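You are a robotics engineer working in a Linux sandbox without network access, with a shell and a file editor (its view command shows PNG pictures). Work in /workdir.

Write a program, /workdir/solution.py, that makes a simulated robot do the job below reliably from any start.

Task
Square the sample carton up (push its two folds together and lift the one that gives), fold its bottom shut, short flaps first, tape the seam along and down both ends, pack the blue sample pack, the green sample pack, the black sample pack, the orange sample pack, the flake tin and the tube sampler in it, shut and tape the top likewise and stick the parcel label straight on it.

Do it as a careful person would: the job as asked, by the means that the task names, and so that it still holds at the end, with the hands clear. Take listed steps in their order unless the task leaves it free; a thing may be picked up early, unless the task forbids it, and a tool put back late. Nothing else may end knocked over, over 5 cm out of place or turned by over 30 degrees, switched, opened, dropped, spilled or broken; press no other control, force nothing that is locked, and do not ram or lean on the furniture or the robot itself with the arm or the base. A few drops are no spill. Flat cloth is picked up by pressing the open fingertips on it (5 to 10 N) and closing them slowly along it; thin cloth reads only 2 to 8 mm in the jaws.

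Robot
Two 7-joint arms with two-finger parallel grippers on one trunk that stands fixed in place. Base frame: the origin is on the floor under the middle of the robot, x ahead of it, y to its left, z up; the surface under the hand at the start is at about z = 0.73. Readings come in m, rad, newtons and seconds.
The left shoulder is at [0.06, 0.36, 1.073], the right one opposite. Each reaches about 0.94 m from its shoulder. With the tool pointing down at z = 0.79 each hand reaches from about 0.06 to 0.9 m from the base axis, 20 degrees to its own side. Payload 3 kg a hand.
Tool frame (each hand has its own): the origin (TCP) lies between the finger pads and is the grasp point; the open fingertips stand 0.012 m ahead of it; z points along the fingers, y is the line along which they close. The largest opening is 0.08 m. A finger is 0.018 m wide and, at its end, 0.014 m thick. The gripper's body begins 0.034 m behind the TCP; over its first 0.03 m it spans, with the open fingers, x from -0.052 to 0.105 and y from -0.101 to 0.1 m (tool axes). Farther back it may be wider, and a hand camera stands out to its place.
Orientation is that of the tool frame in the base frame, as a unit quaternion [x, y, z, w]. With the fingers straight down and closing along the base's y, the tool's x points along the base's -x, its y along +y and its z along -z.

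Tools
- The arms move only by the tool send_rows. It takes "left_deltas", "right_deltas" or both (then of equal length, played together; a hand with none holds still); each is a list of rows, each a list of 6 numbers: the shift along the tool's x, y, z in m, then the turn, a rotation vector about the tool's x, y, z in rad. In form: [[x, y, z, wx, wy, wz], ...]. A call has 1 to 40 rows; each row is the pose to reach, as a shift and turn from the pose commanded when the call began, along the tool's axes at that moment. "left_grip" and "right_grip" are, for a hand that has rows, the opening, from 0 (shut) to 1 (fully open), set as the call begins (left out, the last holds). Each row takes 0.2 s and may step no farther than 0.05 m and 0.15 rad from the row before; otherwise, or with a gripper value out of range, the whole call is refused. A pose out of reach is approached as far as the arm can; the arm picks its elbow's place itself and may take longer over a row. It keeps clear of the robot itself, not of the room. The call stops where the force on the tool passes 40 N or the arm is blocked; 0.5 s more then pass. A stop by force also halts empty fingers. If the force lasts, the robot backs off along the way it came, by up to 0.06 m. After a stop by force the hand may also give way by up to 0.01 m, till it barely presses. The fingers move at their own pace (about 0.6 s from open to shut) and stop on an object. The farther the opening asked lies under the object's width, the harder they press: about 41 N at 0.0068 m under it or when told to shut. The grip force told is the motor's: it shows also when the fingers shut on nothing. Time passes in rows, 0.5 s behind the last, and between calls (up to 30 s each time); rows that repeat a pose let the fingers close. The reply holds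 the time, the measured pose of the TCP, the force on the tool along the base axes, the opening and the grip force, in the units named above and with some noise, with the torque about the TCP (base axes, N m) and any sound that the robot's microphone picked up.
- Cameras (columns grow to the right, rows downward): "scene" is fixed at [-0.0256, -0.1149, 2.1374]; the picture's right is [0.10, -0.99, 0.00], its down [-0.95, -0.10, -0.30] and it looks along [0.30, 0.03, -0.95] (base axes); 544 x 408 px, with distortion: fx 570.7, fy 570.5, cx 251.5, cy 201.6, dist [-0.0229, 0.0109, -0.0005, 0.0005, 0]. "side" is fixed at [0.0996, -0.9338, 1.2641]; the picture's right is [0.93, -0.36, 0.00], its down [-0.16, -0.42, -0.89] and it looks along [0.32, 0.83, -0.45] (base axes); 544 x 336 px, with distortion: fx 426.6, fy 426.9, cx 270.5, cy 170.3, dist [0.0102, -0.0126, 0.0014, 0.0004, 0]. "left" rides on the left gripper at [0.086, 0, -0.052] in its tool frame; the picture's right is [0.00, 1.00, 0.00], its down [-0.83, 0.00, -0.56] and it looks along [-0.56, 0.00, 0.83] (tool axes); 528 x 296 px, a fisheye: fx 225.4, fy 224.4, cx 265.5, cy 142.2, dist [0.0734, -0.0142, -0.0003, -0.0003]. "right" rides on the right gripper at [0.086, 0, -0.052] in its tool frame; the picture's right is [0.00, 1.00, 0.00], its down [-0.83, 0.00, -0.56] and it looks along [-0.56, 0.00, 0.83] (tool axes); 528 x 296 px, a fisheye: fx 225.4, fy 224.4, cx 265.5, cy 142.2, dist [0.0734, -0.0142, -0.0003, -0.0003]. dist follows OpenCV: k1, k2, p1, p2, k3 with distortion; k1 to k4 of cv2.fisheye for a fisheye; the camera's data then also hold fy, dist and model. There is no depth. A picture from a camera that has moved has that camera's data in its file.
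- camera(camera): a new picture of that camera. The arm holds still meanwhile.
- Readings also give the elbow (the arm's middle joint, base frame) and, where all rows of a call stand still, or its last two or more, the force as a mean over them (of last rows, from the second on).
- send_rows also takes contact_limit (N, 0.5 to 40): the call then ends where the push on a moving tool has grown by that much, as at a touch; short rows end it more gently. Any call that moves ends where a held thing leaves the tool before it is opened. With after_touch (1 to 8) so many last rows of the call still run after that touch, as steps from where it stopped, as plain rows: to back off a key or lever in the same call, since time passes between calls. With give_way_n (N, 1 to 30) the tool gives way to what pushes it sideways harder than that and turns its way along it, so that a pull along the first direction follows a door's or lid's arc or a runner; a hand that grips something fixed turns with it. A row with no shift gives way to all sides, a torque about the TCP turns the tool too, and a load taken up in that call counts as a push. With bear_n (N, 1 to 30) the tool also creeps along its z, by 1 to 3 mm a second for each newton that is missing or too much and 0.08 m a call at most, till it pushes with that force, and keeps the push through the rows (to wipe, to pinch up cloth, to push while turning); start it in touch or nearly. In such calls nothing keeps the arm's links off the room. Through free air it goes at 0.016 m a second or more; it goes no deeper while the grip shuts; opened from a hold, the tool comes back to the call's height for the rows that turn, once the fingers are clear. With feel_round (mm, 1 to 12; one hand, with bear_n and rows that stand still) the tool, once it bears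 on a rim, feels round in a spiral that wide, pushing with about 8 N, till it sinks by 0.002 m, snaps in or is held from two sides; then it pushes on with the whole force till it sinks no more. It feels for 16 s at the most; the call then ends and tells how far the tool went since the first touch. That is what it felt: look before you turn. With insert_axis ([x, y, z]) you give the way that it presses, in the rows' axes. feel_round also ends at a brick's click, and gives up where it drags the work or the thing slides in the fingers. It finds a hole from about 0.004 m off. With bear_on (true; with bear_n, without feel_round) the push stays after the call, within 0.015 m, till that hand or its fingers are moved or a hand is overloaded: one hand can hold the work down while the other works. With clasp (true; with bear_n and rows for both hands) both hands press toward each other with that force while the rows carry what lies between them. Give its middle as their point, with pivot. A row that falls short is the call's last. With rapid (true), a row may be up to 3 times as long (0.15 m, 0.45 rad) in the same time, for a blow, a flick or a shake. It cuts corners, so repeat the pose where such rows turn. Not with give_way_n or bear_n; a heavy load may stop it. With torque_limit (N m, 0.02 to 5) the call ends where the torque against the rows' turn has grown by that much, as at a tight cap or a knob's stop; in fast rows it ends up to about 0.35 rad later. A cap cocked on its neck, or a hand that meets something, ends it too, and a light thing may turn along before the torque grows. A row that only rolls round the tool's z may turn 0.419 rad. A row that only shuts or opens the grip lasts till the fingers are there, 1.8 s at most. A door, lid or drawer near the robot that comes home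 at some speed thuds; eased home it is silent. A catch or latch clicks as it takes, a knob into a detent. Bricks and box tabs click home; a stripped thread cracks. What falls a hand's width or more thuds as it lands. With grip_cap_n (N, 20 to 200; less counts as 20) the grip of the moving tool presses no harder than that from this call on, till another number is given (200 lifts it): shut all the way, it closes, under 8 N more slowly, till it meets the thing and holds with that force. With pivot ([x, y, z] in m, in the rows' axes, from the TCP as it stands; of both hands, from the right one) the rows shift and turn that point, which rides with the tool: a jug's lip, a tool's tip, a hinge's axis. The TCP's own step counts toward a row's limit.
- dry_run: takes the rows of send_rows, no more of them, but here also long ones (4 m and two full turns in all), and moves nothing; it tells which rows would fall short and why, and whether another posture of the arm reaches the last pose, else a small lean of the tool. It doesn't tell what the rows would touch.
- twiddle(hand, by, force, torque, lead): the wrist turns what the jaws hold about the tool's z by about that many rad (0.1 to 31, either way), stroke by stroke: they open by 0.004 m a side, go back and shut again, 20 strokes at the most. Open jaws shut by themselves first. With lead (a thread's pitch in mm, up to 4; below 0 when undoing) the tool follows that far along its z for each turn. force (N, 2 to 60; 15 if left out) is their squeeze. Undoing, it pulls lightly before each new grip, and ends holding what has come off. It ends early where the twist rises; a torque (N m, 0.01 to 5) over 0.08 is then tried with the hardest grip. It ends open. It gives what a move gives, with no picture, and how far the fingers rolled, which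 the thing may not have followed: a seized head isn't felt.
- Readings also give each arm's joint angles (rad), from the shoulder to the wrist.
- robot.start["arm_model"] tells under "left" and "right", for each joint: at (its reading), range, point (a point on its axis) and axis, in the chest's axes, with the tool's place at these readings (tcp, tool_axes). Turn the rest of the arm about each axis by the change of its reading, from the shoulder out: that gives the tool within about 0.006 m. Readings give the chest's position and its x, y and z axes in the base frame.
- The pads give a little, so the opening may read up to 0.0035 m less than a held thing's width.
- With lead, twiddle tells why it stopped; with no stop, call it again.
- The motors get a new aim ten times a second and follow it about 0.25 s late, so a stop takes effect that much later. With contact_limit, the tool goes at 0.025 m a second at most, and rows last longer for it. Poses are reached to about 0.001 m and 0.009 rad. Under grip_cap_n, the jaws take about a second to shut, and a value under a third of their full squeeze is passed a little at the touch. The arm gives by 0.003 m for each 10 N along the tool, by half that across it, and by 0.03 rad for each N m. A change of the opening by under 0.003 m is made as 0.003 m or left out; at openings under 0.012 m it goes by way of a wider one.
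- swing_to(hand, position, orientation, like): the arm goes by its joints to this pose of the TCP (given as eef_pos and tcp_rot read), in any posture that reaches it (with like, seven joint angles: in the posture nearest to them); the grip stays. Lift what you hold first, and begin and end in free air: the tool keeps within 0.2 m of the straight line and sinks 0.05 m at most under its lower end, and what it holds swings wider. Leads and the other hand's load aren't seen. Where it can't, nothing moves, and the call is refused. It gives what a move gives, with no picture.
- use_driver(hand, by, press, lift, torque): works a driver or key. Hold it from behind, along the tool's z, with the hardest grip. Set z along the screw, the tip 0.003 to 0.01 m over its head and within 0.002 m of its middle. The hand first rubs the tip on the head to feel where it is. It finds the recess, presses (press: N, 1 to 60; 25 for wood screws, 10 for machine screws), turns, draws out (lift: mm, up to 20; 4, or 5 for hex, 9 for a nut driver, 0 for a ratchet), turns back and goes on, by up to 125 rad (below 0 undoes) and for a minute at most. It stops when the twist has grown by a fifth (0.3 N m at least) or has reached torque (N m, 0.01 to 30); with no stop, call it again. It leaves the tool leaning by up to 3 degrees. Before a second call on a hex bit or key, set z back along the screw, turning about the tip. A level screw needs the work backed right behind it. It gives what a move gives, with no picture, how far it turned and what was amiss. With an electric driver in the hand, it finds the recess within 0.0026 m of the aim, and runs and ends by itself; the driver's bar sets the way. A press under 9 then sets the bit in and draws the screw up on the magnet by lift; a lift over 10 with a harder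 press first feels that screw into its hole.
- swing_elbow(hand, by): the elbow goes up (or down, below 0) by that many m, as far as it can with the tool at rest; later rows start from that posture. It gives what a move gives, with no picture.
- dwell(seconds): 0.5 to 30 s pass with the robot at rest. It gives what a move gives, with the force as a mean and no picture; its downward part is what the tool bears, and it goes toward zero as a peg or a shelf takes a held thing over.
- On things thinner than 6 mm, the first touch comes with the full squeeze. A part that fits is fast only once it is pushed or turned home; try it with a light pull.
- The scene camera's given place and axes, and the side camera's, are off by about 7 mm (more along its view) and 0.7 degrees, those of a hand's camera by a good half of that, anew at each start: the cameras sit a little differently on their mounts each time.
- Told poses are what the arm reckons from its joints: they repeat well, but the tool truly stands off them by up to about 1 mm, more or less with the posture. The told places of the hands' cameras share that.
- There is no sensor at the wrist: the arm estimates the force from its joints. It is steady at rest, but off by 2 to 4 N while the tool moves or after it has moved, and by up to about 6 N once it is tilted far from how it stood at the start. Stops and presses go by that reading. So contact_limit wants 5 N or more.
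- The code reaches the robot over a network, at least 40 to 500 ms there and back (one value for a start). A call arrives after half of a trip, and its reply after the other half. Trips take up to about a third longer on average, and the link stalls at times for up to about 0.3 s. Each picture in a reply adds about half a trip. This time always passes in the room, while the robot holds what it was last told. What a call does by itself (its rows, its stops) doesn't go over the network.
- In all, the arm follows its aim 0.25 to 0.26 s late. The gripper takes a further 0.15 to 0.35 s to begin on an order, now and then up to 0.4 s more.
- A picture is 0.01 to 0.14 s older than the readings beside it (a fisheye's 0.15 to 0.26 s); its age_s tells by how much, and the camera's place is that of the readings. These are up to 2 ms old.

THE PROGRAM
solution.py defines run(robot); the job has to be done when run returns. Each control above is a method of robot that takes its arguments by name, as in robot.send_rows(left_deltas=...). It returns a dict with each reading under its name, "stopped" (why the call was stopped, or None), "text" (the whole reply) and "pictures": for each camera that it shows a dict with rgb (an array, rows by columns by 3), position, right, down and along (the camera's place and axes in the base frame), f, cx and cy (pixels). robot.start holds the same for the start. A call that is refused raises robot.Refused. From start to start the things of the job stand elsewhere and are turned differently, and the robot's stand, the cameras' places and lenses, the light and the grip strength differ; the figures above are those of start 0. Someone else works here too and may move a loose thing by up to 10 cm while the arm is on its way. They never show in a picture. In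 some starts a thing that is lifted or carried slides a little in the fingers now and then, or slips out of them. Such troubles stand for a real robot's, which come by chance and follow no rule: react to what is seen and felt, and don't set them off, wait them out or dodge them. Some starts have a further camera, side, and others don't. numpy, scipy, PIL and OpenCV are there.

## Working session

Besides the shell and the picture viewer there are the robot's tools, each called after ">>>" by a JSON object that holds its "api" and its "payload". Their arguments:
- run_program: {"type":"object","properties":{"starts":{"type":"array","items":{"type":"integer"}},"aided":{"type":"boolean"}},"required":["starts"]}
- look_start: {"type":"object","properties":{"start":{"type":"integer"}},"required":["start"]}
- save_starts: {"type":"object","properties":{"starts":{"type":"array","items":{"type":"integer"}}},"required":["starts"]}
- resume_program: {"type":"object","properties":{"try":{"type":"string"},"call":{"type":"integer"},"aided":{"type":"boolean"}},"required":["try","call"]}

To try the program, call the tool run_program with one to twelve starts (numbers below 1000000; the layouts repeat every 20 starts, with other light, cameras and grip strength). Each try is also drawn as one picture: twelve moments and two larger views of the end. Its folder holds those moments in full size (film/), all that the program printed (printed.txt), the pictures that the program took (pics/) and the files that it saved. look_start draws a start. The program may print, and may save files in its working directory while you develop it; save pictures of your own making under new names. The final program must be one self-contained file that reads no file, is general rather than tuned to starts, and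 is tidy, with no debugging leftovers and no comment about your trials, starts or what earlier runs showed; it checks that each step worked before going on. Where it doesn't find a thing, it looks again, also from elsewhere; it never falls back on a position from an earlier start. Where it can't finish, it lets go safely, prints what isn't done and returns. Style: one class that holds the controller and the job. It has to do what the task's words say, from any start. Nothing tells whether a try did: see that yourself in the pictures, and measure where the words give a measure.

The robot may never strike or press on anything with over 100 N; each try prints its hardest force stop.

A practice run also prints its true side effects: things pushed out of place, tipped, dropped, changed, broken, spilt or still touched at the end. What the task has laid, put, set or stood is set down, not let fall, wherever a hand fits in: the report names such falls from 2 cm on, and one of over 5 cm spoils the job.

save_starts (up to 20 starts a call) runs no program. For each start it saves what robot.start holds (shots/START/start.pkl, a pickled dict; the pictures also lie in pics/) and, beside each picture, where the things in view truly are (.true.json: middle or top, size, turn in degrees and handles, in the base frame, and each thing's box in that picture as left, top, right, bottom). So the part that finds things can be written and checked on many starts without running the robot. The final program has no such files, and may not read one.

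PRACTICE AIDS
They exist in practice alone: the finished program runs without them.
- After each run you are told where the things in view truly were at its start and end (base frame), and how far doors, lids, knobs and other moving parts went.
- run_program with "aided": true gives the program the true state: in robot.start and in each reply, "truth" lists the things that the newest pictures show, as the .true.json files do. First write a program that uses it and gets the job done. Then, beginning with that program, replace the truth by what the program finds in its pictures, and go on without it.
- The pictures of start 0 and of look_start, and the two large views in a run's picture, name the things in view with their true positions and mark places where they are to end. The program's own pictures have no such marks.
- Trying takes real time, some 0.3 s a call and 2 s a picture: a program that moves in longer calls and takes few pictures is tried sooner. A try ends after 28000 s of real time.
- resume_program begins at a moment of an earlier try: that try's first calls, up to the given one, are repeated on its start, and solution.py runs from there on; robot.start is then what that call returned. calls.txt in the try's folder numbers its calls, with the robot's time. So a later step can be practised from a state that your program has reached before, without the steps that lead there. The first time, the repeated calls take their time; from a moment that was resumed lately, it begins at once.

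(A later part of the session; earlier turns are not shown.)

```bash
cd /workdir; ls; ls src dev; wc -l src/*; cp -r src dev/src_c13
```

```text
__pycache__
dev
pics
runs
shots
solution.py
src
start0
v
dev:
L.pkl
an.py
an1.py
an10.py
an11.py
an12.py
an13.py
an2.py
an3.py
an4.py
an5.py
an6.py
an7.py
an8.py
an9.py
base.py
bk.py
bk0.py
build.py
cal.py
cam.py
e1.py
e10.py
e11.py
e12.py
e13.py
e14.py
e15.py
e16.py
e17.py
e18.py
e19.py
e2.py
e20.py
e21.py
e22.py
e23.py
e24.py
e25.py
e26.py
e27.py
e28.py
e29.py
e3.py
e30.py
e31.py
e32.py
e4.py
e5.py
e6.py
e7.py
e8.py
e9.py
ed.py
fake.py
g1.py
h1.py
h2.py
harness.py
kin.py
lay.py
lay2.py
layouts.py
lg.sh
lv.sh
m1.py
mk.sh
mont.py
off.py
pl.py
shot.py
sim.py
src_068
src_073
src_076
st.py
st1.py
st2.py
st3.py
st4.py
st5.py
st6.py
st7.py
sum.sh
sv.py
x1.py
x2.py
x3.py
x4.py

src:
p0_head.py
p0b_ways.py
p1_move.py
p2_see.py
p3_find.py
p4_job.py
p4b_tape.py
p4c_pack.py
p6_run.py
  249 src/p0_head.py
  297 src/p0b_ways.py
  283 src/p1_move.py
  178 src/p2_see.py
  111 src/p3_find.py
  282 src/p4_job.py
  183 src/p4b_tape.py
  144 src/p4c_pack.py
   57 src/p6_run.py
 1784 total
```

```bash
cd /workdir; cat src/p0_head.py src/p0b_ways.py
```

```text
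"""Set up, pack, tape and label the sample carton with two arms and their hand cameras."""
from contextlib import suppress
from functools import partial
from itertools import pairwise, product
from operator import itemgetter

import cv2
import numpy as np
from scipy.spatial.transform import Rotation

X, Y, Z = np.eye(3)
HANDS = ('left', 'right')
OUTWARD = {'left': Y, 'right': -Y}
OTHER = {'left': 'right', 'right': 'left'}
SHOULDERS = {hand: (0.06, 0, 1.073) + OUTWARD[hand] * 0.36 for hand in HANDS}

# Sizes of the things of the job, in metres.
TABLE = 0.73
CLEAR = 1.08
LENGTH, WIDTH, WALL, FLAP, CARD = 0.23, 0.16, 0.101, 0.08, 0.0033
BOARD = (0.33, 0.22, 0.011)
FEEDER = 0.075
LABEL = (0.114, 0.076)
PACK = (0.103, 0.056, 0.023)

# The tape gun as it lies, from the middle of its handle (x forward, y toward its roll), and that point's height.
DISC, ROLLER, GRIP = np.array([[0.1305, 0.026, 0], [0.234, -0.033, 0], [0.044, 0, -0.002]])
GUN_LEVEL = 0.759
SEAT = (GRIP, np.diag([-1.0, 1, -1]))

# Ways to shift the gun a little, the least first, where the hand does not fit over its handle.
GUN_SHIFTS = sorted((shift for shift in product(np.arange(5) * 0.01, np.arange(-2, 5) * 0.01, [0]) if np.hypot(*shift[:2]) < 0.042),
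                    key=np.linalg.norm)

# Heights over the table: the rim of the carton standing on its flaps and on its bottom, and where it is clasped.
HIGH_RIM, LOW_RIM, CLASP = 0.1815, 0.104, 0.121
BITE = 0.012

# What is known of the carton: x, y, its turn and its corner's angle; once it stands, also its upper flaps' angles and its rim's height.
CORNER, LONG, SHORT, RIM = 3, slice(4, 8, 2), slice(5, 8, 2), 8

# Ways to slide the flat carton, the shortest first; where the fingers go at its folds, and its outline.
SLIDES = sorted(product(np.r_[-0.05:0.02:0.005, 0.02:0.09:0.02], np.arange(-6, 7) * 0.015, range(-30, 31, 10)),
                key=lambda slide: np.linalg.norm(np.multiply(slide, (1, 1, 0.002))))
FINGER_ROOM = np.r_[np.linspace((-0.137, -0.045, 0), (-0.137, 0.045, 0), 9), np.linspace((0.298, -0.016, 0), (0.298, 0.016, 0), 4)]
FLAT_ROOM = np.array([*FINGER_ROOM, *product(np.linspace(-0.112, 0.262, 20), np.linspace(-0.13, 0.13, 9), [0])])

# Round the standing carton: its walls, and the tips of its spread flaps.
FOOTPRINT = np.array([*product(np.linspace(-0.118, 0.118, 9), np.linspace(-0.083, 0.083, 7), [0])])
WINGS = np.array([*product((-0.115, 0.115), (-0.15, 0.15), [0]), *product((-0.185, 0.185), (-0.08, 0.08), [0])])

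# Ways to lean on the carton: the turn from the seam, the lean and the camera's side.
FAR_END_HOLDS = [(180, 12, 1), (180, 12, -1), (180, 0, 1), (180, 0, -1), (180, 25, -1)]
NEAR_END_HOLDS = list(product((90, 45), (25,), (1, -1)))
FOLDS = list(product((1, -1), (1, -1), HANDS))
LEGS = ('far end', 'seam', 'near end', 'cut')
LABEL_ROLLS, LABEL_ASIDE, LAYS = (0, 15, 30, 40), 0.04, list(product((1, -1), (-1, 1)))
PINCHES = list(product(HANDS[::-1], (0, 25, -25), (1, -1)))

# Colours as log(red / green), log(blue / green) and log(green), taken from those of the table top.
CARD_HUE, WHITE_HUE = (0.32, -0.19), (0.16, 0.06)
PAINTS = {'table': (0, 0, -0.1), 'card': (0.35, -0.17, 0), 'white': (0.18, 0.09, 0.55), 'blue': (-0.13, 0.56, -0.3),
          'green': (-0.36, -0.1, 0), 'black': (0.18, 0.14, -0.75), 'orange': (0.75, -0.55, 0), 'wine': (0.88, 0.14, -0.5)}

# The goods: name, size, the paint that marks each besides white, the least share of its top in this paint, and how far it is squeezed.
GOODS = (*((f'{paint} sample pack', PACK, paint, 0.25, 0.0035) for paint in ('blue', 'green', 'black', 'orange')),
         ('flake tin', (0.08, 0.056, 0.024), 'white', 0.7, 0.0035), ('tube sampler', (0.106, 0.045, 0.033), 'wine', 0.12, 0.002))

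# Tool frame: the fingertips' lead over the TCP, the wrist's distance behind it, the hand camera's place and line of sight.
TIP, WRIST = 0.012, 0.207
EYE, SIGHT = np.array([0.086, 0.0, -0.052]), np.array([-0.56, 0.0, 0.828])

# Balls that fill the held gun and the hand (place in the tool frame, radius) and the forearm (back from the wrist, inward, radius).
HAND_BALLS = np.array([[-0.08, 0.026, 0, 0.06], [-0.175, -0.02, 0, 0.04], [0.08, 0, 0, 0.025]]
                      + [[0, y, -0.057, 0.023] for y in np.linspace(-0.08, 0.08, 7)]
                      + [[0, y, -0.085, 0.028] for y in np.linspace(-0.072, 0.072, 5)]
                      + [[-0.033, 0, -0.066, 0.022], [0.092, 0, -0.069, 0.022], [0, 0, -0.14, 0.048], [0, 0, -0.19, 0.05],
                         [0, 0, -0.24, 0.052]])
ARM_BALLS = np.array([[0, 0, 0.062], [0, 0.075, 0.052], [0.07, 0.085, 0.05], [0.13, 0.06, 0.055], [0.2, 0.02, 0.085],
                      [0.28, 0, 0.085]])
LADEN = np.r_[HAND_BALLS[:, 3], ARM_BALLS[:, 2], 0.07, 0.095]
BARE = np.r_[-1, -1, -1, LADEN[3:]]
BOWS = np.array([0 * Z, Z, -X, X, Y, -Y, Z - X, Z + X, -1.5 * X]) * 0.15
SEEDS = np.array([[0, 0.2, 0, 2.2, twist, 1, roll] for twist in (-1.5, 0, 1.5) for roll in (-2.6, -0.8, 1)])


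def vec(*values):
    return np.array(values, float)


def unit(v):
    return v / np.linalg.norm(v, axis=-1, keepdims=True)


def heading(degrees):
    return vec(np.cos(np.radians(degrees)), np.sin(np.radians(degrees)), 0)


def wrap(angle, period=360):
    return (angle + period / 2) % period - period / 2


def spin(axis, degrees):
    return Rotation.from_rotvec(unit(axis) * np.radians(degrees)).as_matrix()


def rotvec(matrix):
    return Rotation.from_matrix(matrix).as_rotvec()


def frame(z, x):
    """Axes with the given z, and x as near to the given one as can be."""
    z = unit(z)
    x = unit(x - z * (x @ z))
    return np.column_stack([x, np.cross(z, x), z])


def lean(toward, degrees, camera):
    """A tool that points down, its wrist leaning to one side, its camera on the given side."""
    angle = np.radians(degrees)
    return frame(-Z * np.cos(angle) - toward * np.sin(angle), camera)


def at_tips(point, axes):
    return point - axes[:, 2] * TIP, axes


def shifted(pose, shift):
    return pose[0] + shift, pose[1]


def carried(pose, pivot, turn, shift):
    """A pose that is turned about a point and then shifted."""
    return pivot + shift + turn @ (pose[0] - pivot), turn @ pose[1]


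def raised(hand, pose, *heights):
    """Poses so much higher, and so much farther out that the wrist keeps its distance from the shoulder."""
    way = []
    for height in heights:
        wrist = pose[0] + Z * height - pose[1][:, 2] * WRIST - SHOULDERS[hand]
        lack = np.sqrt(max(0.325 ** 2 - wrist[2] ** 2, 0)) - np.hypot(*wrist[:2])
        way.append(shifted(pose, Z * height + unit(wrist * (1, 1, 0)) * np.clip(lack, 0, max(height, 0) / 2)))
    return way


def filled(plan, step, turn):
    """A plan with so many poses put in between that no hand steps or turns by more than given."""
    rows = {hand: [] for hand in plan}
    for starts, ends in pairwise(zip(*plan.values())):
        legs = [(end[0] - start[0], rotvec(end[1] @ start[1].T)) for start, end in zip(starts, ends)]
        count = 1 + int(max(max(np.linalg.norm(shift) / step, np.linalg.norm(twist) / turn) for shift, twist in legs))
        for hand, start, (shift, twist) in zip(plan, starts, legs):
            rows[hand] += [carried(start, start[0], Rotation.from_rotvec(twist * part).as_matrix(), shift * part)
                           for part in np.arange(1, count + 1) / count]
    return rows


def portion(plan, first, last=None):
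    return {hand: way[first:last] for hand, way in plan.items()}


def joined(*plans):
    return {hand: [pose for plan in plans for pose in plan[hand]] for hand in plans[0]}


def viewpoint(target, azimuth, tilt, distance):
    """A hand whose camera looks at the target from one side; at a tilt of -34 it looks straight down."""
    axes = lean(heading(azimuth), tilt, heading(azimuth))
    return target - axes @ (SIGHT * distance + EYE), axes


def axes_at(place, height):
    """The point at a height over a place (x, y, turn), and the directions along and across it."""
    return vec(*place[:2], TABLE + height), heading(place[2]), heading(place[2] + 90)


def placed(points, place):
    """Points round a thing that lies at a place, just so high over the table that they meet what stands on it."""
    return vec(*place[:2], TABLE + 0.024) + points @ spin(Z, -place[2])


def block(middle, axes, size):
    """A box as five rows: its middle, its three axes and its half sizes."""
    return np.array([middle, *axes, np.asarray(size) / 2])


def level_block(x, y, yaw, foot, size):
    along = heading(yaw)
    return block(vec(x, y, foot + size[2] / 2), (along, np.cross(Z, along), Z), size)


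def carton_blocks(middle, along, across, up, corner, upper, lower):
    """The walls and flaps of the carton. Flap angles go round from the long side at -across."""
    slant = along * np.cos(np.radians(corner)) + across * np.sin(np.radians(corner))
    square = across * np.cos(np.radians(corner)) - along * np.sin(np.radians(corner))
    sides = ((along, -across, -slant * WIDTH, LENGTH), (slant, -square, along * LENGTH, WIDTH),
             (along, across, slant * WIDTH, LENGTH), (slant, square, -along * LENGTH, WIDTH))
    blocks = []
    for (run, out, offset, length), *angles in zip(sides, upper, lower):
        centre = middle + offset / 2
        blocks.append(block(centre + out * CARD / 2, (run, out, up), (length + CARD, CARD, WALL)))
        hinge = WALL / 2 - (CARD if length == WIDTH else 0)
        for end, angle in zip((up, -up), np.radians(angles)):
            reach = end * np.cos(angle) - out * np.sin(angle)
            face = out * np.cos(angle) + end * np.sin(angle)
            blocks.append(block(centre + end * hinge + reach * FLAP / 2 + face * CARD / 2,
                                (run, face, reach), (length - CARD, CARD, FLAP)))
    return np.array(blocks)


def carton_shape(x, y, yaw, corner, *standing):
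    """The carton lying on its long wall, whose middle is at x, y, or standing there."""
    along, across, angle = heading(yaw), heading(yaw + 90), np.radians(corner)
    if standing:
        *flaps, rim = standing
        return carton_blocks(vec(x, y, TABLE + rim - WALL / 2), along, across, Z, corner, flaps, [90 * (rim < WALL + FLAP / 2)] * 4)
    middle = vec(x, y, TABLE + CARD) + (along * np.cos(angle) + Z * np.sin(angle)) * WIDTH / 2
    return carton_blocks(middle, along, Z, across, corner, [0] * 4, [0] * 4)


def flat_blocks(foot, size):
    """The shape of a box of this size that lies at x, y with some turn."""
    return lambda x, y, yaw: level_block(x, y, yaw, foot, size)[None]


def gun_blocks(x, y, yaw):
    """The red parts of the tape gun as it lies: its handle, and the disc at x, y on its roll."""
    handle = vec(x, y, 0) - spin(Z, yaw) @ (DISC - (0.007, 0, 0))
    return np.array([level_block(*handle[:2], yaw, GUN_LEVEL - 0.013, (0.1265, 0.0217, 0.026))]
                    + [level_block(x, y, turn, GUN_LEVEL + 0.021, (0.07, 0.0139, 0.002)) for turn in np.arange(8) * 22.5])


def leaflet_blocks(x, y, yaw, depth=0.002):
    """The leaflet, which leans back from its foot at x, y, and so much of the room behind it."""
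    up = Z * np.cos(np.radians(27)) + heading(yaw) * np.sin(np.radians(27))
    back = np.cross(heading(yaw + 90), up)
    return block(vec(x, y, TABLE) + up * 0.1485 + back * depth / 2, (heading(yaw + 90), back, up), (0.42, depth, 0.297))[None]


def meets(eye, rays, blocks):
    """Which of the rays from the eye meet any of the blocks."""
    start = np.einsum('bij,bj->bi', blocks[:, 1:4], eye - blocks[:, 0])
    step = np.einsum('bij,nj->nbi', blocks[:, 1:4], rays) + 1e-12
    one, other = (-blocks[:, 4] - start) / step, (blocks[:, 4] - start) / step
    enter, leave = np.minimum(one, other).max(2), np.maximum(one, other).min(2)
    return ((enter < leave) & (leave > 0)).any(1)


def slid(lying, ahead, aside, turn):
    """The flat carton when its middle is shifted along its own axes, and it is turned about that."""
    shift = spin(Z, lying[2]) @ (WIDTH / 2 + ahead, aside, 0) - heading(lying[2] + turn) * WIDTH / 2
    return lying + (*shift[:2], turn, 0)


def drag_plan(lying, goal, turn):
    """Both hands come down on the flat carton, on a line that is turned so far from its length, and slide it to the goal."""
    def hands(place, *heights):
        top = vec(*place[:2], TABLE + 0.012) + heading(place[2]) * WIDTH / 2
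        return astride(top, heading(place[2] + turn), [(0.1, height, 5) for height in heights])

    return joined(hands(lying, 0.1 + WIDTH * np.sin(np.radians(lying[CORNER])), 0.008), *(hands(place, 0.008) for place in np.linspace(lying, goal, 4)[1:]), hands(goal, 0.06))


def squaring_plan(lying, pusher, tilt):
    """One hand stands at the fold that stays. The other pushes the fold that gives, and lifts it on its arc.

    Both lean a little at first, to push on the layers of card that make the carton open. Later the steep wall
    rolls on the body of the hand that stands, which rises with it and moves the carton on. In the last two poses
    that hand takes over on the upper wall, leaning away from the other arm.
    """
    root, along, across = axes_at(lying, 0)
    angles = np.array([lying[CORNER]] * 3 + [angle for angle in (10, 20, 30, 40, 50, 60, 70, 80, 86, 93) if angle > lying[CORNER] + 3])
    sine, cosine = np.sin(np.radians(angles)), np.cos(np.radians(angles))
    hinge = np.maximum(0.008, 0.052 + CARD * sine - 0.075 * cosine)
    stop, over = -LENGTH / 2 - 0.005 - hinge[0], np.r_[0.025, 0 * angles[1:]]
    press = np.r_[0, 0, np.interp(angles[2:], (2, 10, 30, 65, 93), (0.01, 0.009, 0.002, 0.004, 0.003))]
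    aheads = stop + hinge + LENGTH + WIDTH * cosine + 0.009 + CARD * sine - press + np.r_[0.0105, 0.0105, 0 * angles[2:]]
    heights = WIDTH * sine - np.interp(angles, (86, 93), (0, 0.032)) + over
    lifts, parts = np.maximum(0.075 * sine - 0.061, 0) + over + 0.001, np.interp(angles, (20, 45), (1, 0))
    pushing = [at_tips(root + along * ahead + Z * height, spin(across, -11 * part) @ lean(across, tilt * part, along))
               for ahead, height, part in zip(aheads, heights, parts)]
    standing = [at_tips(root + along * (stop + push) + Z * lift, lean(-along, 5 * part, -along)) for push, lift, part in zip(press, lifts, parts)]
    apart = spin(along, 15 * round(along[0]) * OUTWARD[pusher][1])
    top = at_tips(root + along * (aheads[-1] - 0.125) + Z * (WIDTH + 2 * CARD + 0.003), apart @ lean(-along, 15, -along))
    ways = pushing + [pushing[-1], shifted(pushing[-1], Z * 0.12 + along * 0.06)], standing + [top, shifted(top, -along * 0.09 - Z * 0.045)]
    return {hand: raised(hand, way[0], 0.095) + way for hand, way in zip((pusher, OTHER[pusher]), ways)}


def beside(rim, out, points, aside=0):
    """A hand at one side of the carton: its tips' distance from the middle, their height over the rim, its lean."""
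    return [at_tips(rim + out * reach + Z * height, spin(out, aside) @ lean(out, tilt, out)) for reach, height, tilt in points]


def astride(rim, out, points, apart=0):
    """Both hands at facing sides. Where one is behind the other, they lean apart by up to so many degrees."""
    return {hand: beside(rim, out * side, points, -apart * out[0]) for hand, side in zip(HANDS, (1, -1))}


def spreading(half):
    """Points that bend a flap outward from within, and the one to leave by."""
    steps = ((-0.025, 0.11), (-0.025, 0.062), (0.01, 0.055), (0.035, 0.04), (0.05, 0.02), (0.055, 0), (0.05, -0.01))
    return [(half + reach, height, 20) for reach, height in steps], [(half + 0.05, 0.13, 20)]


def closing(half, outside, tilt):
    """Points that push a flap upright from outside and then fold it flat."""
    points = [(half + outside, 0.12, 5)] + [(half + reach, np.interp(reach, (0.035, 0.06, 0.088), (0.062, 0.05, 0.03)), 5)
                                            for reach in np.minimum(outside, (0.088, 0.06, 0.035))]
    for angle, radius in ((0, 0.061), (15, 0.06), (30, 0.06), (45, 0.053), (60, 0.045), (75, 0.045), (94, 0.045)):
        sine, cosine = np.sin(np.radians(angle)), np.cos(np.radians(angle))
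        points.append((half - radius * sine + 0.013 * cosine, 0.004 + radius * cosine + 0.006 * sine, np.clip(angle, 5, tilt)))
    return points


# Works of both hands astride the carton: at which flaps, how far they lean apart, their points and the points to leave by.
SPREAD_LONG, SPREAD_SHORT = (LONG, 0, *spreading(WIDTH / 2)), (SHORT, 0, *spreading(LENGTH / 2))
FOLD_SHORT = (SHORT, 0, closing(LENGTH / 2, 0.028, 15) + [(0.074, -0.034, 15)], [(0.08, 0.02, 15), (0.15, 0.13, 10)])
FOLD_LONG = (LONG, 10, closing(WIDTH / 2, 0.088, 30), [(0.05, 0.05, 30), (0.1, 0.14, 30)])

# The works by which the carton is slid: by its long flaps when they are spread, else between two of its walls.
OPEN_HOLDS = [(LONG, 0, [(0.13, height, 10) for height in (0.1, 0.05, -0.01)], [(0.13, 0.1, 10)])]
WALL_HOLDS = [(flaps, 0, [(wall + 0.02, 0.11, 10), (wall + 0.02, -0.02, 10), (wall + 0.007, -0.02, 10)],
               [(wall + 0.02, -0.02, 10), (wall + 0.02, 0.11, 10)]) for flaps, wall in ((LONG, WIDTH / 2 + CARD), (SHORT, LENGTH / 2 + CARD))]


def work_plan(rim, places, work, flip):
    """Both hands do a work on the carton at the first place, slide it through the others, and leave it."""
    flaps, apart, points, leave = work
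    stages = [(places[0], points), *((place, points[-1:]) for place in places[1:]), (places[-1], leave)]
    return joined(*(astride(vec(*place[:2], TABLE + rim), heading(place[2] + flip + 90 * (flaps is LONG)), points, apart)
                    for place, points in stages))


def work_plans(rim, places, *works):
    return [work_plan(rim, places, work, flip) for work in works for flip in (0, 180)]


def slide_places(start, goal):
    return np.linspace(start[:3], (*goal[:2], start[2] + wrap(goal[2] - start[2], 180)), 5)


def long_flap_stages(rim, along, across, end, side, holder):
    """One hand, open, comes down on both short flaps while the other still keeps its own down by the hinge.

    That holder is tilted, to bear on the stack with the tin and spare the tube. The other hand then shuts the long
    flap that faces it, and the holder the one on its own side.
    Each stage is a hand, its way, its opening, the length of its steps and the force with which it then bears.
    """
    axes = spin(across, 8.5) @ lean(across * side, 15, across * side)
    along, across, helper = along * end, across * side, OTHER[holder]
    closers = [beside(rim, out, closing(WIDTH / 2, 0.088, 30)) for out in (across, -across)]
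    hold = [at_tips(rim + along * ahead + across * 0.036 + Z * height, axes)
            for ahead, height in ((0.03, 0.11), (0.014, 0.068), (0.01, 0.03), (0.002, -0.008))]
    return [(helper, beside(rim - across * 0.02, -along, [(0.085, 0.014, 35), (0.098, 0.009, 40), (0.098, 0.005, 40)]), 0.048, 0.006, 0),
            (holder, beside(rim, along, [(0.095, 0.06, 15), (0.11, 0.12, 0)]) + hold[:2], 0.08, 0.04, 0),
            (holder, hold[2:], 0.08, 0.008, 20),
            (helper, beside(rim, -along, [(0.13, 0.07, 40), (0.19, 0.12, 20)])
             + beside(rim, unit(-along - across), [(0.22, 0.12, 10)]) + closers[1][:2], 0.048, 0.04, 0),
            (helper, closers[1][2:], 0.048, 0.008, 18),
            (holder, [shifted(hold[-1], across * 0.04 + Z * 0.09)] + closers[0][:2], 0.048, 0.03, 0),
            (holder, closers[0][2:], 0.048, 0.008, 0)]


def short_flap_plan(rim, along, end, holder):
    return astride(rim, along * end * OUTWARD[holder][1], closing(LENGTH / 2, 0.088, 15) + [(0.074, -0.004, 15)])


def folding_plan(rim, along, across, end, side, holder):
    """The chief poses of both hands as they shut the top."""
    plan = {hand: way[:2] + way[5::3] for hand, way in short_flap_plan(rim, along, end, holder).items()}
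    poses = {hand: way[-1] for hand, way in plan.items()}
    for hand, way, _, step, _ in long_flap_stages(rim, along, across, end, side, holder):
        for poses[hand] in way[-1:] if step < 0.02 else way:
            plan = {each: plan[each] + [pose] for each, pose in poses.items()}
    return joined(plan, astride(rim, across * side * OUTWARD[holder][1], FOLD_LONG[3]))


def pressing(point, toward, tilt, camera):
    """A hand that comes down to press on a point, leaning to one side, with its camera on that side (1) or not (-1)."""
    return [at_tips(point + Z * height, lean(toward, tilt, toward * camera)) for height in (0.1, 0.008)]


def gun_grip(place, seat=SEAT):
    """The hand on the tape gun that lies with its disc at x, y and some turn."""
    turn = spin(Z, place[2])
    return vec(*place[:2], GUN_LEVEL) + turn @ (seat[0] - DISC), turn @ seat[1]


def gun_nip(place, pitch):
    """The fingertips on just the top of the gun's handle, the hand leaning forward."""
    forward = heading(place[2])
    return at_tips(gun_grip(place)[0] + Z * 0.007, lean(forward, pitch, -forward))


def stroke(rim, along, points, seat=SEAT):
    """The right hand with the tape gun: the roller's place along the seam, its height over the rim, the gun's pitch."""
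    way = []
    for ahead, height, pitch in points:
        gun = spin(np.cross(Z, along), pitch) @ np.column_stack([along, Z, np.cross(along, Z)])
        way.append((rim + along * ahead + Z * height + gun @ (seat[0] - ROLLER), gun @ seat[1]))
    return way


def rolling(*contacts):
    """Points of a stroke at which the roller presses on the carton. The wrist gives mostly across the gun."""
    points = []
    for ahead, height, normal, pitch, force in contacts:
        out, soft = heading(normal)[:2], heading(80 - pitch)[:2]
        points.append((*vec(ahead, height) + out * (0.0125 - 0.00025 * force) - soft * (soft @ out) * 0.00115 * force, pitch))
    return points


END = LENGTH / 2 + CARD
FAR_END = [(0.15, 0.1, 85), (0.145, -0.058, 90)] + rolling(
    (END, -0.058, 0, 90, 7), (END, -0.004, 0, 89, 7), (END - 0.001, 0, 30, 87, 7), (END - 0.003, 0.002, 60, 85, 9),
    (END - 0.005, CARD, 90, 82, 11), (0.075, CARD, 90, 72, 12))
SEAM = rolling((0.02, CARD, 90, 55, 11), (-0.09, CARD, 90, 42, 9))
NEAR_END = (rolling((0.005 - END, CARD, 90, 40, 8), (0.003 - END, 0.002, 120, 38, 3)) + [(-0.134, 0.003, 37), (-0.137, -0.008, 36)]
            + rolling((-END, -0.008, 180, 36, 6), (-END, -0.06, 180, 40, 7)))
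CUT = rolling(*((-END, -0.06, 180, pitch, 6) for pitch in (47, 50, 53, 56)))
GUN_AWAY = [(-0.16, -0.05, 48), (-0.16, 0.1, 55)]
WHOLE_STROKE = [*FAR_END[:2], FAR_END[-1], NEAR_END[-1], CUT[1], *GUN_AWAY]


def far_end_plan(rim, along, turn, tilt, camera):
    return {'left': pressing(rim - along * 0.075, spin(Z, turn) @ along, tilt, camera)[1:] * 3,
            'right': stroke(rim, along, FAR_END[1::3])}


def near_end_plan(rim, along, turn, tilt, camera):
    point = rim + along * 0.07 + np.cross(Z, along) * 0.035
    return {'left': pressing(point, spin(Z, turn) @ along, tilt, camera)[1:] * 3,
            'right': stroke(rim, along, [SEAM[-1], NEAR_END[-1], CUT[1]])}


def clasp_pose(point, out, up, tilt):
    """A hand whose open fingertips stand on the wall that faces out, leaning about their edge toward up."""
    axes = frame(-out * np.cos(np.radians(tilt)) - up * np.sin(np.radians(tilt)), -up)
    edge = 0.009 * np.sign(tilt)
    return point + up * edge - axes @ vec(-edge, 0, TIP), axes


def turn_over_plan(foot, out):
    """Both hands clasp the carton between its long walls, the left at out, and roll it over."""
    steps = [(0, CLASP + 0.1, 0.04), (0, CLASP, 0.025), (0, CLASP, 0.008), (0, CLASP, 0)]
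    for angle in range(0, 181, 15):
        cosine, sine = np.cos(np.radians(angle)), np.sin(np.radians(angle))
        lowest = max(CLASP * cosine, (CLASP - WALL - FLAP) * cosine) + END * sine
        steps.append((angle, max(lowest + 0.02, 0.19 * min(angle, 180 - angle, 60) / 60), 0))
    steps += [(180, WALL + FLAP + CARD - CLASP + lift, gap) for lift, gap in ((0, 0), (0, 0.025), (0.16, 0.04))]
    return {hand: [clasp_pose(foot + Z * height + out * (WIDTH / 2 + CARD + gap) * side, out * side, spin(out, angle) @ Z,
                              np.interp(angle, (30, 150), (10, -13)))
                   for angle, height, gap in steps] for hand, side in zip(HANDS, (1, -1))}


def stand_up_plan(lying, goal, hand, slant, camera, flip=0):
    """A hand pinches the lying carton by its upper bottom flap, tips it upright and sets it down at the goal."""
    run, foot = heading(lying[2]), vec(*goal[:2], TABLE)
    axis, corner = np.cross(Z, run), np.radians(lying[3])
    middle = vec(*lying[:2], TABLE + CARD) + (run * np.cos(corner) + Z * np.sin(corner)) * WIDTH / 2
    tip = 2 * middle - vec(*lying[:2], TABLE + CARD / 2) - axis * (WALL / 2 + FLAP)
    pinch = (tip + axis * 0.013, frame(spin(Z, slant) @ axis, run * camera))
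    yaw = wrap(goal[2] - lying[2] + flip)
    way = [shifted(pinch, -axis * 0.035 + Z * 0.1), shifted(pinch, -axis * 0.035), pinch]
    for tipped, height, part in ((0, 0.11, 0), (30, 0.17, 0), (60, 0.19, 0.2), (90, 0.18, 0.5), (90, 0.16, 1), (90, 0.1315, 1)):
        place = middle + (foot - middle) * part
        way.append(carried(pinch, middle, spin(Z, yaw * part) @ spin(run, -tipped), vec(*place[:2], TABLE + height) - middle))
    return {hand: way}


def gripping(point, camera):
    """A hand over one of the goods, its camera raised so far that it clears the carton's wall later."""
    return at_tips(point, lean(-camera, 20, camera))


def packing_way(place, index, side):
    """A hand lowers one of the goods on its stack, leaning so that it clears that end of the carton.

    The two stacks grow by turns. Over the second the hand leans less, to clear the first.
    """
    (_, width, height), second, (foot, along, across) = GOODS[index][1], index % 2, axes_at(place, 0)
    out, camera, level = along * (1 - 2 * second), across * side, 2 * CARD + PACK[2] * (index // 2)
    tilt = spin(np.cross(out, Z), 20 if second else 24)
    edge = foot + camera * 0.004 + out * ((0.039 if second else 0.045) - width / 2) + Z * (level + 0.002)
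    pose = carried(gripping(edge + out * width / 2 + Z * (height - BITE), camera), edge, tilt, 0)
    return [shifted(pose, -out * aside + Z * lift) for aside, lift in ((0.018, 0.22 - level), (0.012, 0.06), (0.005, 0.02), (0, 0))]


def label_pinch(place, roll):
    """The right hand slips a finger under the label's free end and lifts that end; shut, it then peels the label off."""
    forward = heading(place[2])
    end = vec(*place[:2], TABLE + FEEDER) - forward * LABEL[0] / 2
    axes = lean(-forward, 35, np.cross(Z, forward)) @ spin(Y, roll)
    steps = ((0, -0.05, 0.08), (0.002, 0, 0.0265), (0.0224, 0, -0.0025), (0.027, 0, 0.018), (0.028, 0, 0.04), (0.03, 0, 0.07), (0.06, 0, 0.17))
    return {'right': [at_tips(end + spin(Z, place[2]) @ step, axes) for step in steps]}


def label_arc(place, roll, end, side):
    """The right hand sets the hanging label's far end down on the carton, beside the seam, and swings the rest about it."""
    top, along, across = axes_at(place, LOW_RIM + CARD)
    spot, along = top + across * side * LABEL_ASIDE, along * end
    axes = lean(-along, 20, np.cross(Z, along)) @ spin(Y, roll)
    end = spot + along * LABEL[0] / 2 + (Z * 0.94 - along * 0.34) * 0.02
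    steps = ((76, 0.1), (76, 0.02), (76, -0.002), (62, -0.001), (48, -0.001), (34, -0.001), (20, -0.001), (8, -0.001), (0, -0.002))
    return {'right': [at_tips(end + spin(np.cross(Z, along), angle) @ along * -0.076 + Z * lift, axes) for angle, lift in steps]}


# Stages of the job at a place of the carton: each is a list of plans, of which one has to be within reach.

def work_stages(rim, works, place):
    for work in works:
        yield work_plans(rim, [place], work)


def bottom_stages(lying, pinches, place):
    yield from work_stages(HIGH_RIM, (FOLD_SHORT, SPREAD_LONG, FOLD_LONG), place)
    yield [stand_up_plan(lying, place, *pinch) for pinch in pinches]


def taping_stages(height, place):
    rim, along, _ = axes_at(place, height)
    yield [{'right': stroke(rim, along, WHOLE_STROKE)}]
    yield [far_end_plan(rim, along, *hold) for hold in FAR_END_HOLDS]
    yield [near_end_plan(rim, along, *hold) for hold in NEAR_END_HOLDS]


def turning_stages(place):
    foot, _, across = axes_at(place, 0)
    yield [{hand: way[:2] + way[4:-3:2] + way[-3:] for hand, way in turn_over_plan(foot, across * np.sign(across[1])).items()}]
    yield work_plans(LOW_RIM, [place], SPREAD_LONG)


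def packing_stages(place):
    for index in (0, 1):
        yield [{'left': packing_way(place, index, side)} for side in (1, -1)]


def top_stages(place):
    yield [folding_plan(*axes_at(place, LOW_RIM), *fold) for fold in FOLDS]


def label_stages(roll, place):
    yield [label_arc(place, roll, *lay) for lay in LAYS]
```

```bash
cd /workdir; cat src/p1_move.py
```

```text
class Packer:
    """The controller of the two arms, and the job that they do."""

    def __init__(self, robot):
        self.robot = robot
        self.troubles = (RuntimeError, robot.Refused)
        self.reading = dict(robot.start)
        self.aim = {hand: self.pose(hand) for hand in HANDS}
        chest, axes = np.array(robot.start['chest position']), np.array(robot.start['chest axes'])
        self.arms = {hand: dict(at=np.array(model['at']), range=np.array(model['range']),
                                point=chest + model['point'] @ axes, axis=unit(model['axis'] @ axes),
                                tcp=chest + model['tcp'] @ axes, tool=(model['tool_axes'] @ axes).T)
                     for hand, model in robot.start['arm_model'].items() if hand in HANDS}
        self.mount = {hand: np.zeros(6) for hand in HANDS}
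        self.table_hue = {}
        self.things = {'table': level_block(0.6, 0, 0, TABLE - 0.1, (2, 3, 0.1))[None],
                       'stand': level_block(0, 0, 0, TABLE, (0.35, 1, 0.025))[None]}
        self.places, self.goods, self.held = {}, {}, {}
        self.carton = self.former = self.views = self.wrist_roll = None
        self.seat, self.untaped, self.sounds = SEAT, set(LEGS), ''

    # ------------------------------------------------------------------ readings

    def pose(self, hand):
        return vec(*self.reading[hand + '_eef_pos']), Rotation.from_quat(self.reading[hand + '_tcp_rot']).as_matrix()

    def force(self, hand):
        return vec(*self.reading[hand + '_ft_force'])

    def opening(self, hand):
        return self.reading[hand + '_opening']

    def joints(self, hand):
        return vec(*self.reading[hand + '_joint angles'])

    def call(self, control, **arguments):
        reply = getattr(self.robot, control)(**arguments)
        self.reading.update(reply)
        self.sounds += reply.get('text', '').partition('heard:')[2].partition('\n')[0]
        return reply

    # ------------------------------------------------------------------ planning

    def forward(self, hand, postures):
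        """For each posture: the tool's place and axes, and a point on each joint's axis with that axis."""
        arm = self.arms[hand]
        turn, shift, points, lines = np.tile(np.eye(3), (len(postures), 1, 1)), np.zeros((len(postures), 3)), [], []
        for point, axis, angle in zip(arm['point'], arm['axis'], (postures - arm['at']).T[..., None, None]):
            cross = np.cross(np.eye(3), axis)
            points.append(turn @ point + shift)
            lines.append(turn @ axis)
            turn = turn @ (np.eye(3) + np.sin(angle) * cross + (1 - np.cos(angle)) * (cross @ cross))
            shift = points[-1] - turn @ point
        return turn @ arm['tcp'] + shift, turn @ arm['tool'], np.stack(points, 1), np.stack(lines, 1)

    def solve(self, hand, places, axes, postures, lift):
        """The postures that the given ones pass into at these poses, with the elbows lifted or not, and whether they reach them."""
        low, high = self.arms[hand]['range'].T
        for remaining in range(30 if lift else 9, 0, -1):
            at, turned, points, lines = self.forward(hand, postures)
            miss = np.c_[places - at, 0.15 * np.cross(turned, axes, axis=1).sum(2)]
            if not lift and np.abs(miss).max() < 0.001:
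                break
            slopes = np.concatenate([np.cross(lines, at[:, None] - points), 0.3 * lines], 2)
            ease = -0.3 * ((2 * postures - low - high) / (high - low)) ** 7
            ease[:, :3] += np.cross(lines[:, :3], points[:, 3:4] - points[:, :3])[..., 2]
            ease *= lift and remaining > 3
            for _ in range(2):
                rest = miss[..., None] - slopes.transpose(0, 2, 1) @ ease[..., None]
                change = ease + (slopes @ np.linalg.solve(slopes.transpose(0, 2, 1) @ slopes + 1e-4 * np.eye(6), rest))[..., 0]
                stuck = np.where(change > 0, postures >= high, postures <= low)
                slopes[stuck] = 0
                if not stuck.any():
                    break
            postures = np.clip(postures + change / np.maximum(np.abs(change).max(1, keepdims=True) / 0.4, 1), low, high)
        return postures, (np.linalg.norm(miss, axis=1) < 0.002) & ((turned * axes).sum((1, 2)) > 2.9)

    def freedom(self, hand, postures):
        """How far from awkward the postures are: 0 at worst, 1 is plenty. Other joints make up for one at its end, but not for the elbow."""
        low, high = self.arms[hand]['range'].T
        _, _, upper_roll, elbow, _, wrist, _ = postures.T
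        return np.minimum.reduce([np.clip(np.minimum(postures - low, high - postures).min(1) / 0.3, 0.3, 1), (high[3] - elbow) / 0.3,
                                  (elbow - 0.65) / 0.3, (wrist + 0.1) / 0.5, (2.2 - np.abs(upper_roll)) / 0.8])

    def balls(self, hand, postures):
        """Middles of the balls that fill the hand and the arm; the last is the elbow."""
        at, turned, points, lines = self.forward(hand, postures)
        forearm = lines[:, 4] * np.sign(((points[:, 4] - points[:, 3]) * lines[:, 4]).sum(1, keepdims=True))
        links = [points[:, 5] - forearm * back - lines[:, 5] * inward * OUTWARD[hand][1] for back, inward, _ in ARM_BALLS]
        links += [points[:, 2] * 0.6 + points[:, 1] * 0.4, points[:, 3]]
        return np.concatenate([at[:, None] + HAND_BALLS[:, :3] @ turned.transpose(0, 2, 1), np.stack(links, 1)], 1)

    def radii(self, hand, laden=False):
        return LADEN if hand == 'right' and (laden or self.held.get(hand) == 'gun') else BARE

    def clearance(self, points):
        """How far each point is from the nearest of the things that stand around."""
        blocks = np.concatenate(list(self.things.values()))
        beyond = np.abs(np.einsum('bij,...bj->...bi', blocks[:, 1:4], points[..., None, :] - blocks[:, 0])) - blocks[:, 4]
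        return np.linalg.norm(np.maximum(beyond, 0), axis=-1).min(-1)

    def rate(self, hand, ways, seeds, laden):
        """For each pose of each way of a hand, begun from the best of the seeds: the room left, the posture and the balls."""
        postures, rooms, tracks = [np.tile(seeds, (len(ways), 1))], [], []
        for poses in zip(*ways):
            places, axes = (np.repeat(part, len(seeds), 0) for part in zip(*poses))
            posture, reached = self.solve(hand, places, axes, postures[-1], seeds is SEEDS and not tracks)
            postures.append(posture)
            tracks.append(self.balls(hand, posture))
            gap = (self.clearance(tracks[-1]) - self.radii(hand, laden)).min(1)
            rooms.append(np.minimum.reduce([np.where(reached, self.freedom(hand, posture), -2), gap / 0.03 + 0.3,
                                            (tracks[-1][:, -1, 2] - 1.05) / 0.1]))
        effort = np.abs(postures[1] - self.joints(hand)).sum(1)
        best = (np.min(rooms, 0) - 0.01 * effort).reshape(len(ways), -1).argmax(1) + np.arange(len(ways)) * len(seeds)
        return [np.array(each)[:, best] for each in (rooms, postures[1:], tracks)]

    def rate_plans(self, plans, starts=None, alone=False, laden=False):
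        """The room that each pose of each plan leaves to joints' ends, things and the other arm, and the postures.

        A plan is a way for one hand or both. It begins near the postures given by starts(hand), or else in the best ones.
        """
        rooms, postures = [], {}
        tracks = {hand: self.balls(hand, self.joints(hand)[None])[None] for hand in HANDS}
        for hand in plans[0]:
            seeds = starts(hand)[None] if starts else SEEDS
            room, postures[hand], tracks[hand] = self.rate(hand, [plan[hand] for plan in plans], seeds, laden)
            rooms.append(room)
        if not alone or len(postures) == 2:
            reach = self.radii('right', laden) + BARE[:, None]
            rooms.append([(np.linalg.norm(left[:, :, None] - right[:, None], axis=3) - reach).min((1, 2)) / 0.03 + 0.3
                          for left, right in zip(*np.broadcast_arrays(tracks['left'], tracks['right']))])
        return np.min(rooms, 0), postures

    def least_rooms(self, plans, **options):
        """The least room that each plan leaves. An idle hand is taken to go aside, unless it holds something."""
        room = np.zeros(len(plans))
        for hands in {frozenset(plan) for plan in plans}:
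            alike = [index for index, plan in enumerate(plans) if set(plan) == hands]
            room[alike] = self.rate_plans([plans[index] for index in alike], alone=hands >= set(self.held), **options)[0].min(0)
        return room

    def rank(self, build, variants, enough=0.8, least=-0.5, **options):
        """The few variants whose plans leave most room; of those that leave enough, the first ones."""
        variants = list(variants)
        room = np.full(len(variants), -2.0)
        for first in range(0, len(variants), 32):
            if room.max() < enough:
                room[first:first + 32] = self.least_rooms([build(*variant) for variant in variants[first:first + 32]], **options)
        if room.max(initial=-2) < least:
            raise RuntimeError('it is out of reach')
        order = np.argsort(0.1 * np.linspace(0, 1, len(room)) - np.minimum(room, enough))[:4]
        self.note('rank', variants[order[0]], room[order])
        return [variants[index] for index in order if room[index] >= min(0.4, room[order[0]])]

    # ------------------------------------------------------------------ moving

    def move(self, plan, grip=None, step=0.045, turn=0.14, rest=0, **options):
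        """Take one hand or both through their poses. Tells whether a touch ended it."""
        rows = filled({hand: [self.aim[hand], *way, *way[-1:] * rest] for hand, way in plan.items()}, step, turn)
        grips = grip if isinstance(grip, dict) else dict.fromkeys(plan, grip)
        options.update({hand + '_grip': float(width / 0.08) for hand, width in grips.items() if width is not None})
        for first in range(0, len(rows[next(iter(plan))]), 40):
            for hand, way in portion(rows, first, first + 40).items():
                place, axes = self.aim[hand]
                options[hand + '_deltas'] = [np.r_[(p - place) @ axes, rotvec(axes.T @ a)].tolist() for p, a in way]
            reply = self.call('send_rows', **options)
            stopped, short, missed = reply['stopped'] or '', 'out of reach' in reply['text'], 0
            for hand, way in portion(rows, first, first + 40).items():
                self.aim[hand] = self.pose(hand) if short or stopped or 'bear_n' in options else way[-1]
                missed = max(missed, np.linalg.norm(self.aim[hand][0] - way[-1][0]))
            if 'contact_limit' in options and 'the force on the tool' in stopped:
                return True
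            self.held = {hand: thing for hand, thing in self.held.items() if f'({hand} hand): the held thing left' not in reply['text']}
            if stopped or short and missed > 0.01:
                raise RuntimeError(stopped or 'a pose was out of reach')
        return False

    def shift(self, hand, by, **options):
        return self.move({hand: [shifted(self.aim[hand], by)]}, **options)

    def squeeze(self, hand, width):
        self.move({hand: [self.aim[hand]]}, grip=width, rest=5)
        return self.opening(hand)

    def release(self, hand, width):
        self.held.pop(hand, None)
        self.squeeze(hand, width)

    def bear(self, hand, force, within=0.022):
        """Press down with this force, on what must lie so near, and go on doing so."""
        start, axes = self.aim[hand]
        self.move({hand: [(start, axes)]}, rest=11, bear_n=force, bear_on=True, insert_axis=(-axes[2]).tolist())
        if np.linalg.norm(self.aim[hand][0] - start) > within:
            raise RuntimeError('the carton was not under the hand')

    def carry(self, plan, **options):
        """Go through a plan with the carton in the hands. After a trouble, take it back to where the plan began."""
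        try:
            self.move(portion(plan, 1), **options)
        except self.troubles:
            place, axes = self.aim['right' if 'right' in plan else 'left']
            apart = [np.linalg.norm(p - place) + 0.1 * np.linalg.norm(a - axes) for p, a in plan.get('right') or plan['left']]
            self.move({hand: way[max(np.argmin(apart) - 1, 0)::-1] for hand, way in plan.items()}, **options)
            raise

    def swing(self, plan):
        """One hand after the other goes by its joints into the best posture for a plan, over its start if it can, and then there."""
        for hand, best in self.rate_plans([plan], alone=True)[1].items():
            place, axes = plan[hand][0]
            ends = [vec(*place[:2], max(place[2], CLEAR - sunk)) + aside
                    for sunk in (-0.06, 0, 0.07, 0.14) for aside in (OUTWARD[hand] * 0.1, *BOWS / 2)]
            ways = [{hand: [(point, axes) for point in np.linspace(place, end, 7)]} for end in ends]
            rooms, postures = self.rate_plans(ways, lambda _: best[0, 0])
            self.rise(hand)
            for pick in np.argsort(0.005 * np.arange(len(ends)) - np.minimum(rooms[1:].min(0), 0.3) - np.minimum(rooms[-1], 0.5))[:6]:
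                with suppress(self.robot.Refused):
                    self.call('swing_to', hand=hand, position=ends[pick].tolist(), like=postures[hand][-1, pick].tolist(),
                              orientation=Rotation.from_matrix(axes).as_quat().tolist())
                    break
            else:
                raise RuntimeError('the arm found no way')
            self.aim[hand] = self.pose(hand)
            self.move({hand: plan[hand][:1]})

    def lift_elbows(self, hands):
        """Elbows drift aside as the arms move; the plans count on their being up."""
        for hand in hands:
            now, (place, axes) = self.joints(hand)[None], self.pose(hand)
            best = self.solve(hand, place[None], axes[None], now, True)[0]
            if abs(best - now)[0, 2] > 0.25:
                self.note('elbow', now, best)
                self.call('swing_elbow', hand=hand, by=0.004 + float(np.ptp(self.balls(hand, np.r_[now, best])[:, -1, 2])))
                self.note('elbow', self.joints(hand))

    def glide(self, plan, grip=None, spare=0.1):
        """Go to where a plan begins, straight or in a bow, if the way there and the plan leave nearly the room that they can."""
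        self.lift_elbows(plan)
        straight = filled({hand: [self.aim[hand], way[0]] for hand, way in plan.items()}, 0.04, 0.13)
        count = max(map(len, straight.values()))
        bends = np.sin(np.linspace(0, np.pi, count + 1))
        routes = [{hand: [shifted(pose, bow * bend) for pose, bend in zip([self.aim[hand], *way], bends)]
                   for hand, way in straight.items()} for bow in BOWS]
        rooms = self.rate_plans([joined(route, filled(plan, 0.2, 0.5)) for route in routes], self.joints)[0]
        there = rooms[1:count + 1].min(0)
        good = ((there >= np.clip(rooms[[0, count]].min(0), -0.5, 0.4) - spare)
                & (rooms[count:].min(0) >= min(0.4, self.rate_plans([plan], alone=True)[0].min()) - spare))
        if good.any():
            self.move(portion(routes[np.where(good, np.minimum(there, 0.4) - 0.01 * np.arange(len(BOWS)), -9).argmax()], 1), grip)
            self.lift_elbows(plan)
            self.aim.update({hand: self.pose(hand) for hand in plan})
        return good.any()

    def rise(self, hand):
        height = CLEAR - self.aim[hand][0][2]
        way = raised(hand, self.aim[hand], *np.linspace(0, height, 4))
        if height > 0.02 and not self.glide({hand: way[-1:]}):
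            self.move({hand: way})

    def park(self, hand):
        home = {hand: [(vec(0.42, 0, 1.1) + OUTWARD[hand] * 0.5, frame(-Z, -X))]}
        if np.linalg.norm(self.aim[hand][0] - home[hand][0][0]) > 0.02:
            self.rise(hand)
            if not self.glide(home):
                self.swing(home)

    def approach(self, plan, grip=None, others=()):
        """Bring the hands through free air to where a plan begins, or one of the others if that spares a swing. Gives that plan."""
        for hand in set(HANDS) - {*plan, *self.held}:
            self.park(hand)
        for spare, choice in product((0.1, 0.35) if set(plan) & set(self.held) else (0.1,), (plan, *others)):
            if set(choice) == set(plan) and self.glide(choice, grip, spare):
                return choice
        for hand in list(plan)[1:]:
            self.park(hand)
        self.swing(plan)
        self.move(portion(plan, 0, 1), grip)
        return plan

    def begin(self, build, variants, grip=None, **options):
        """Bring the hands to the start of one of the best variants of a plan. Gives that plan."""
        best, *others = (build(*variant) for variant in self.rank(build, variants, **options))
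        return self.approach(best, grip, others)
```

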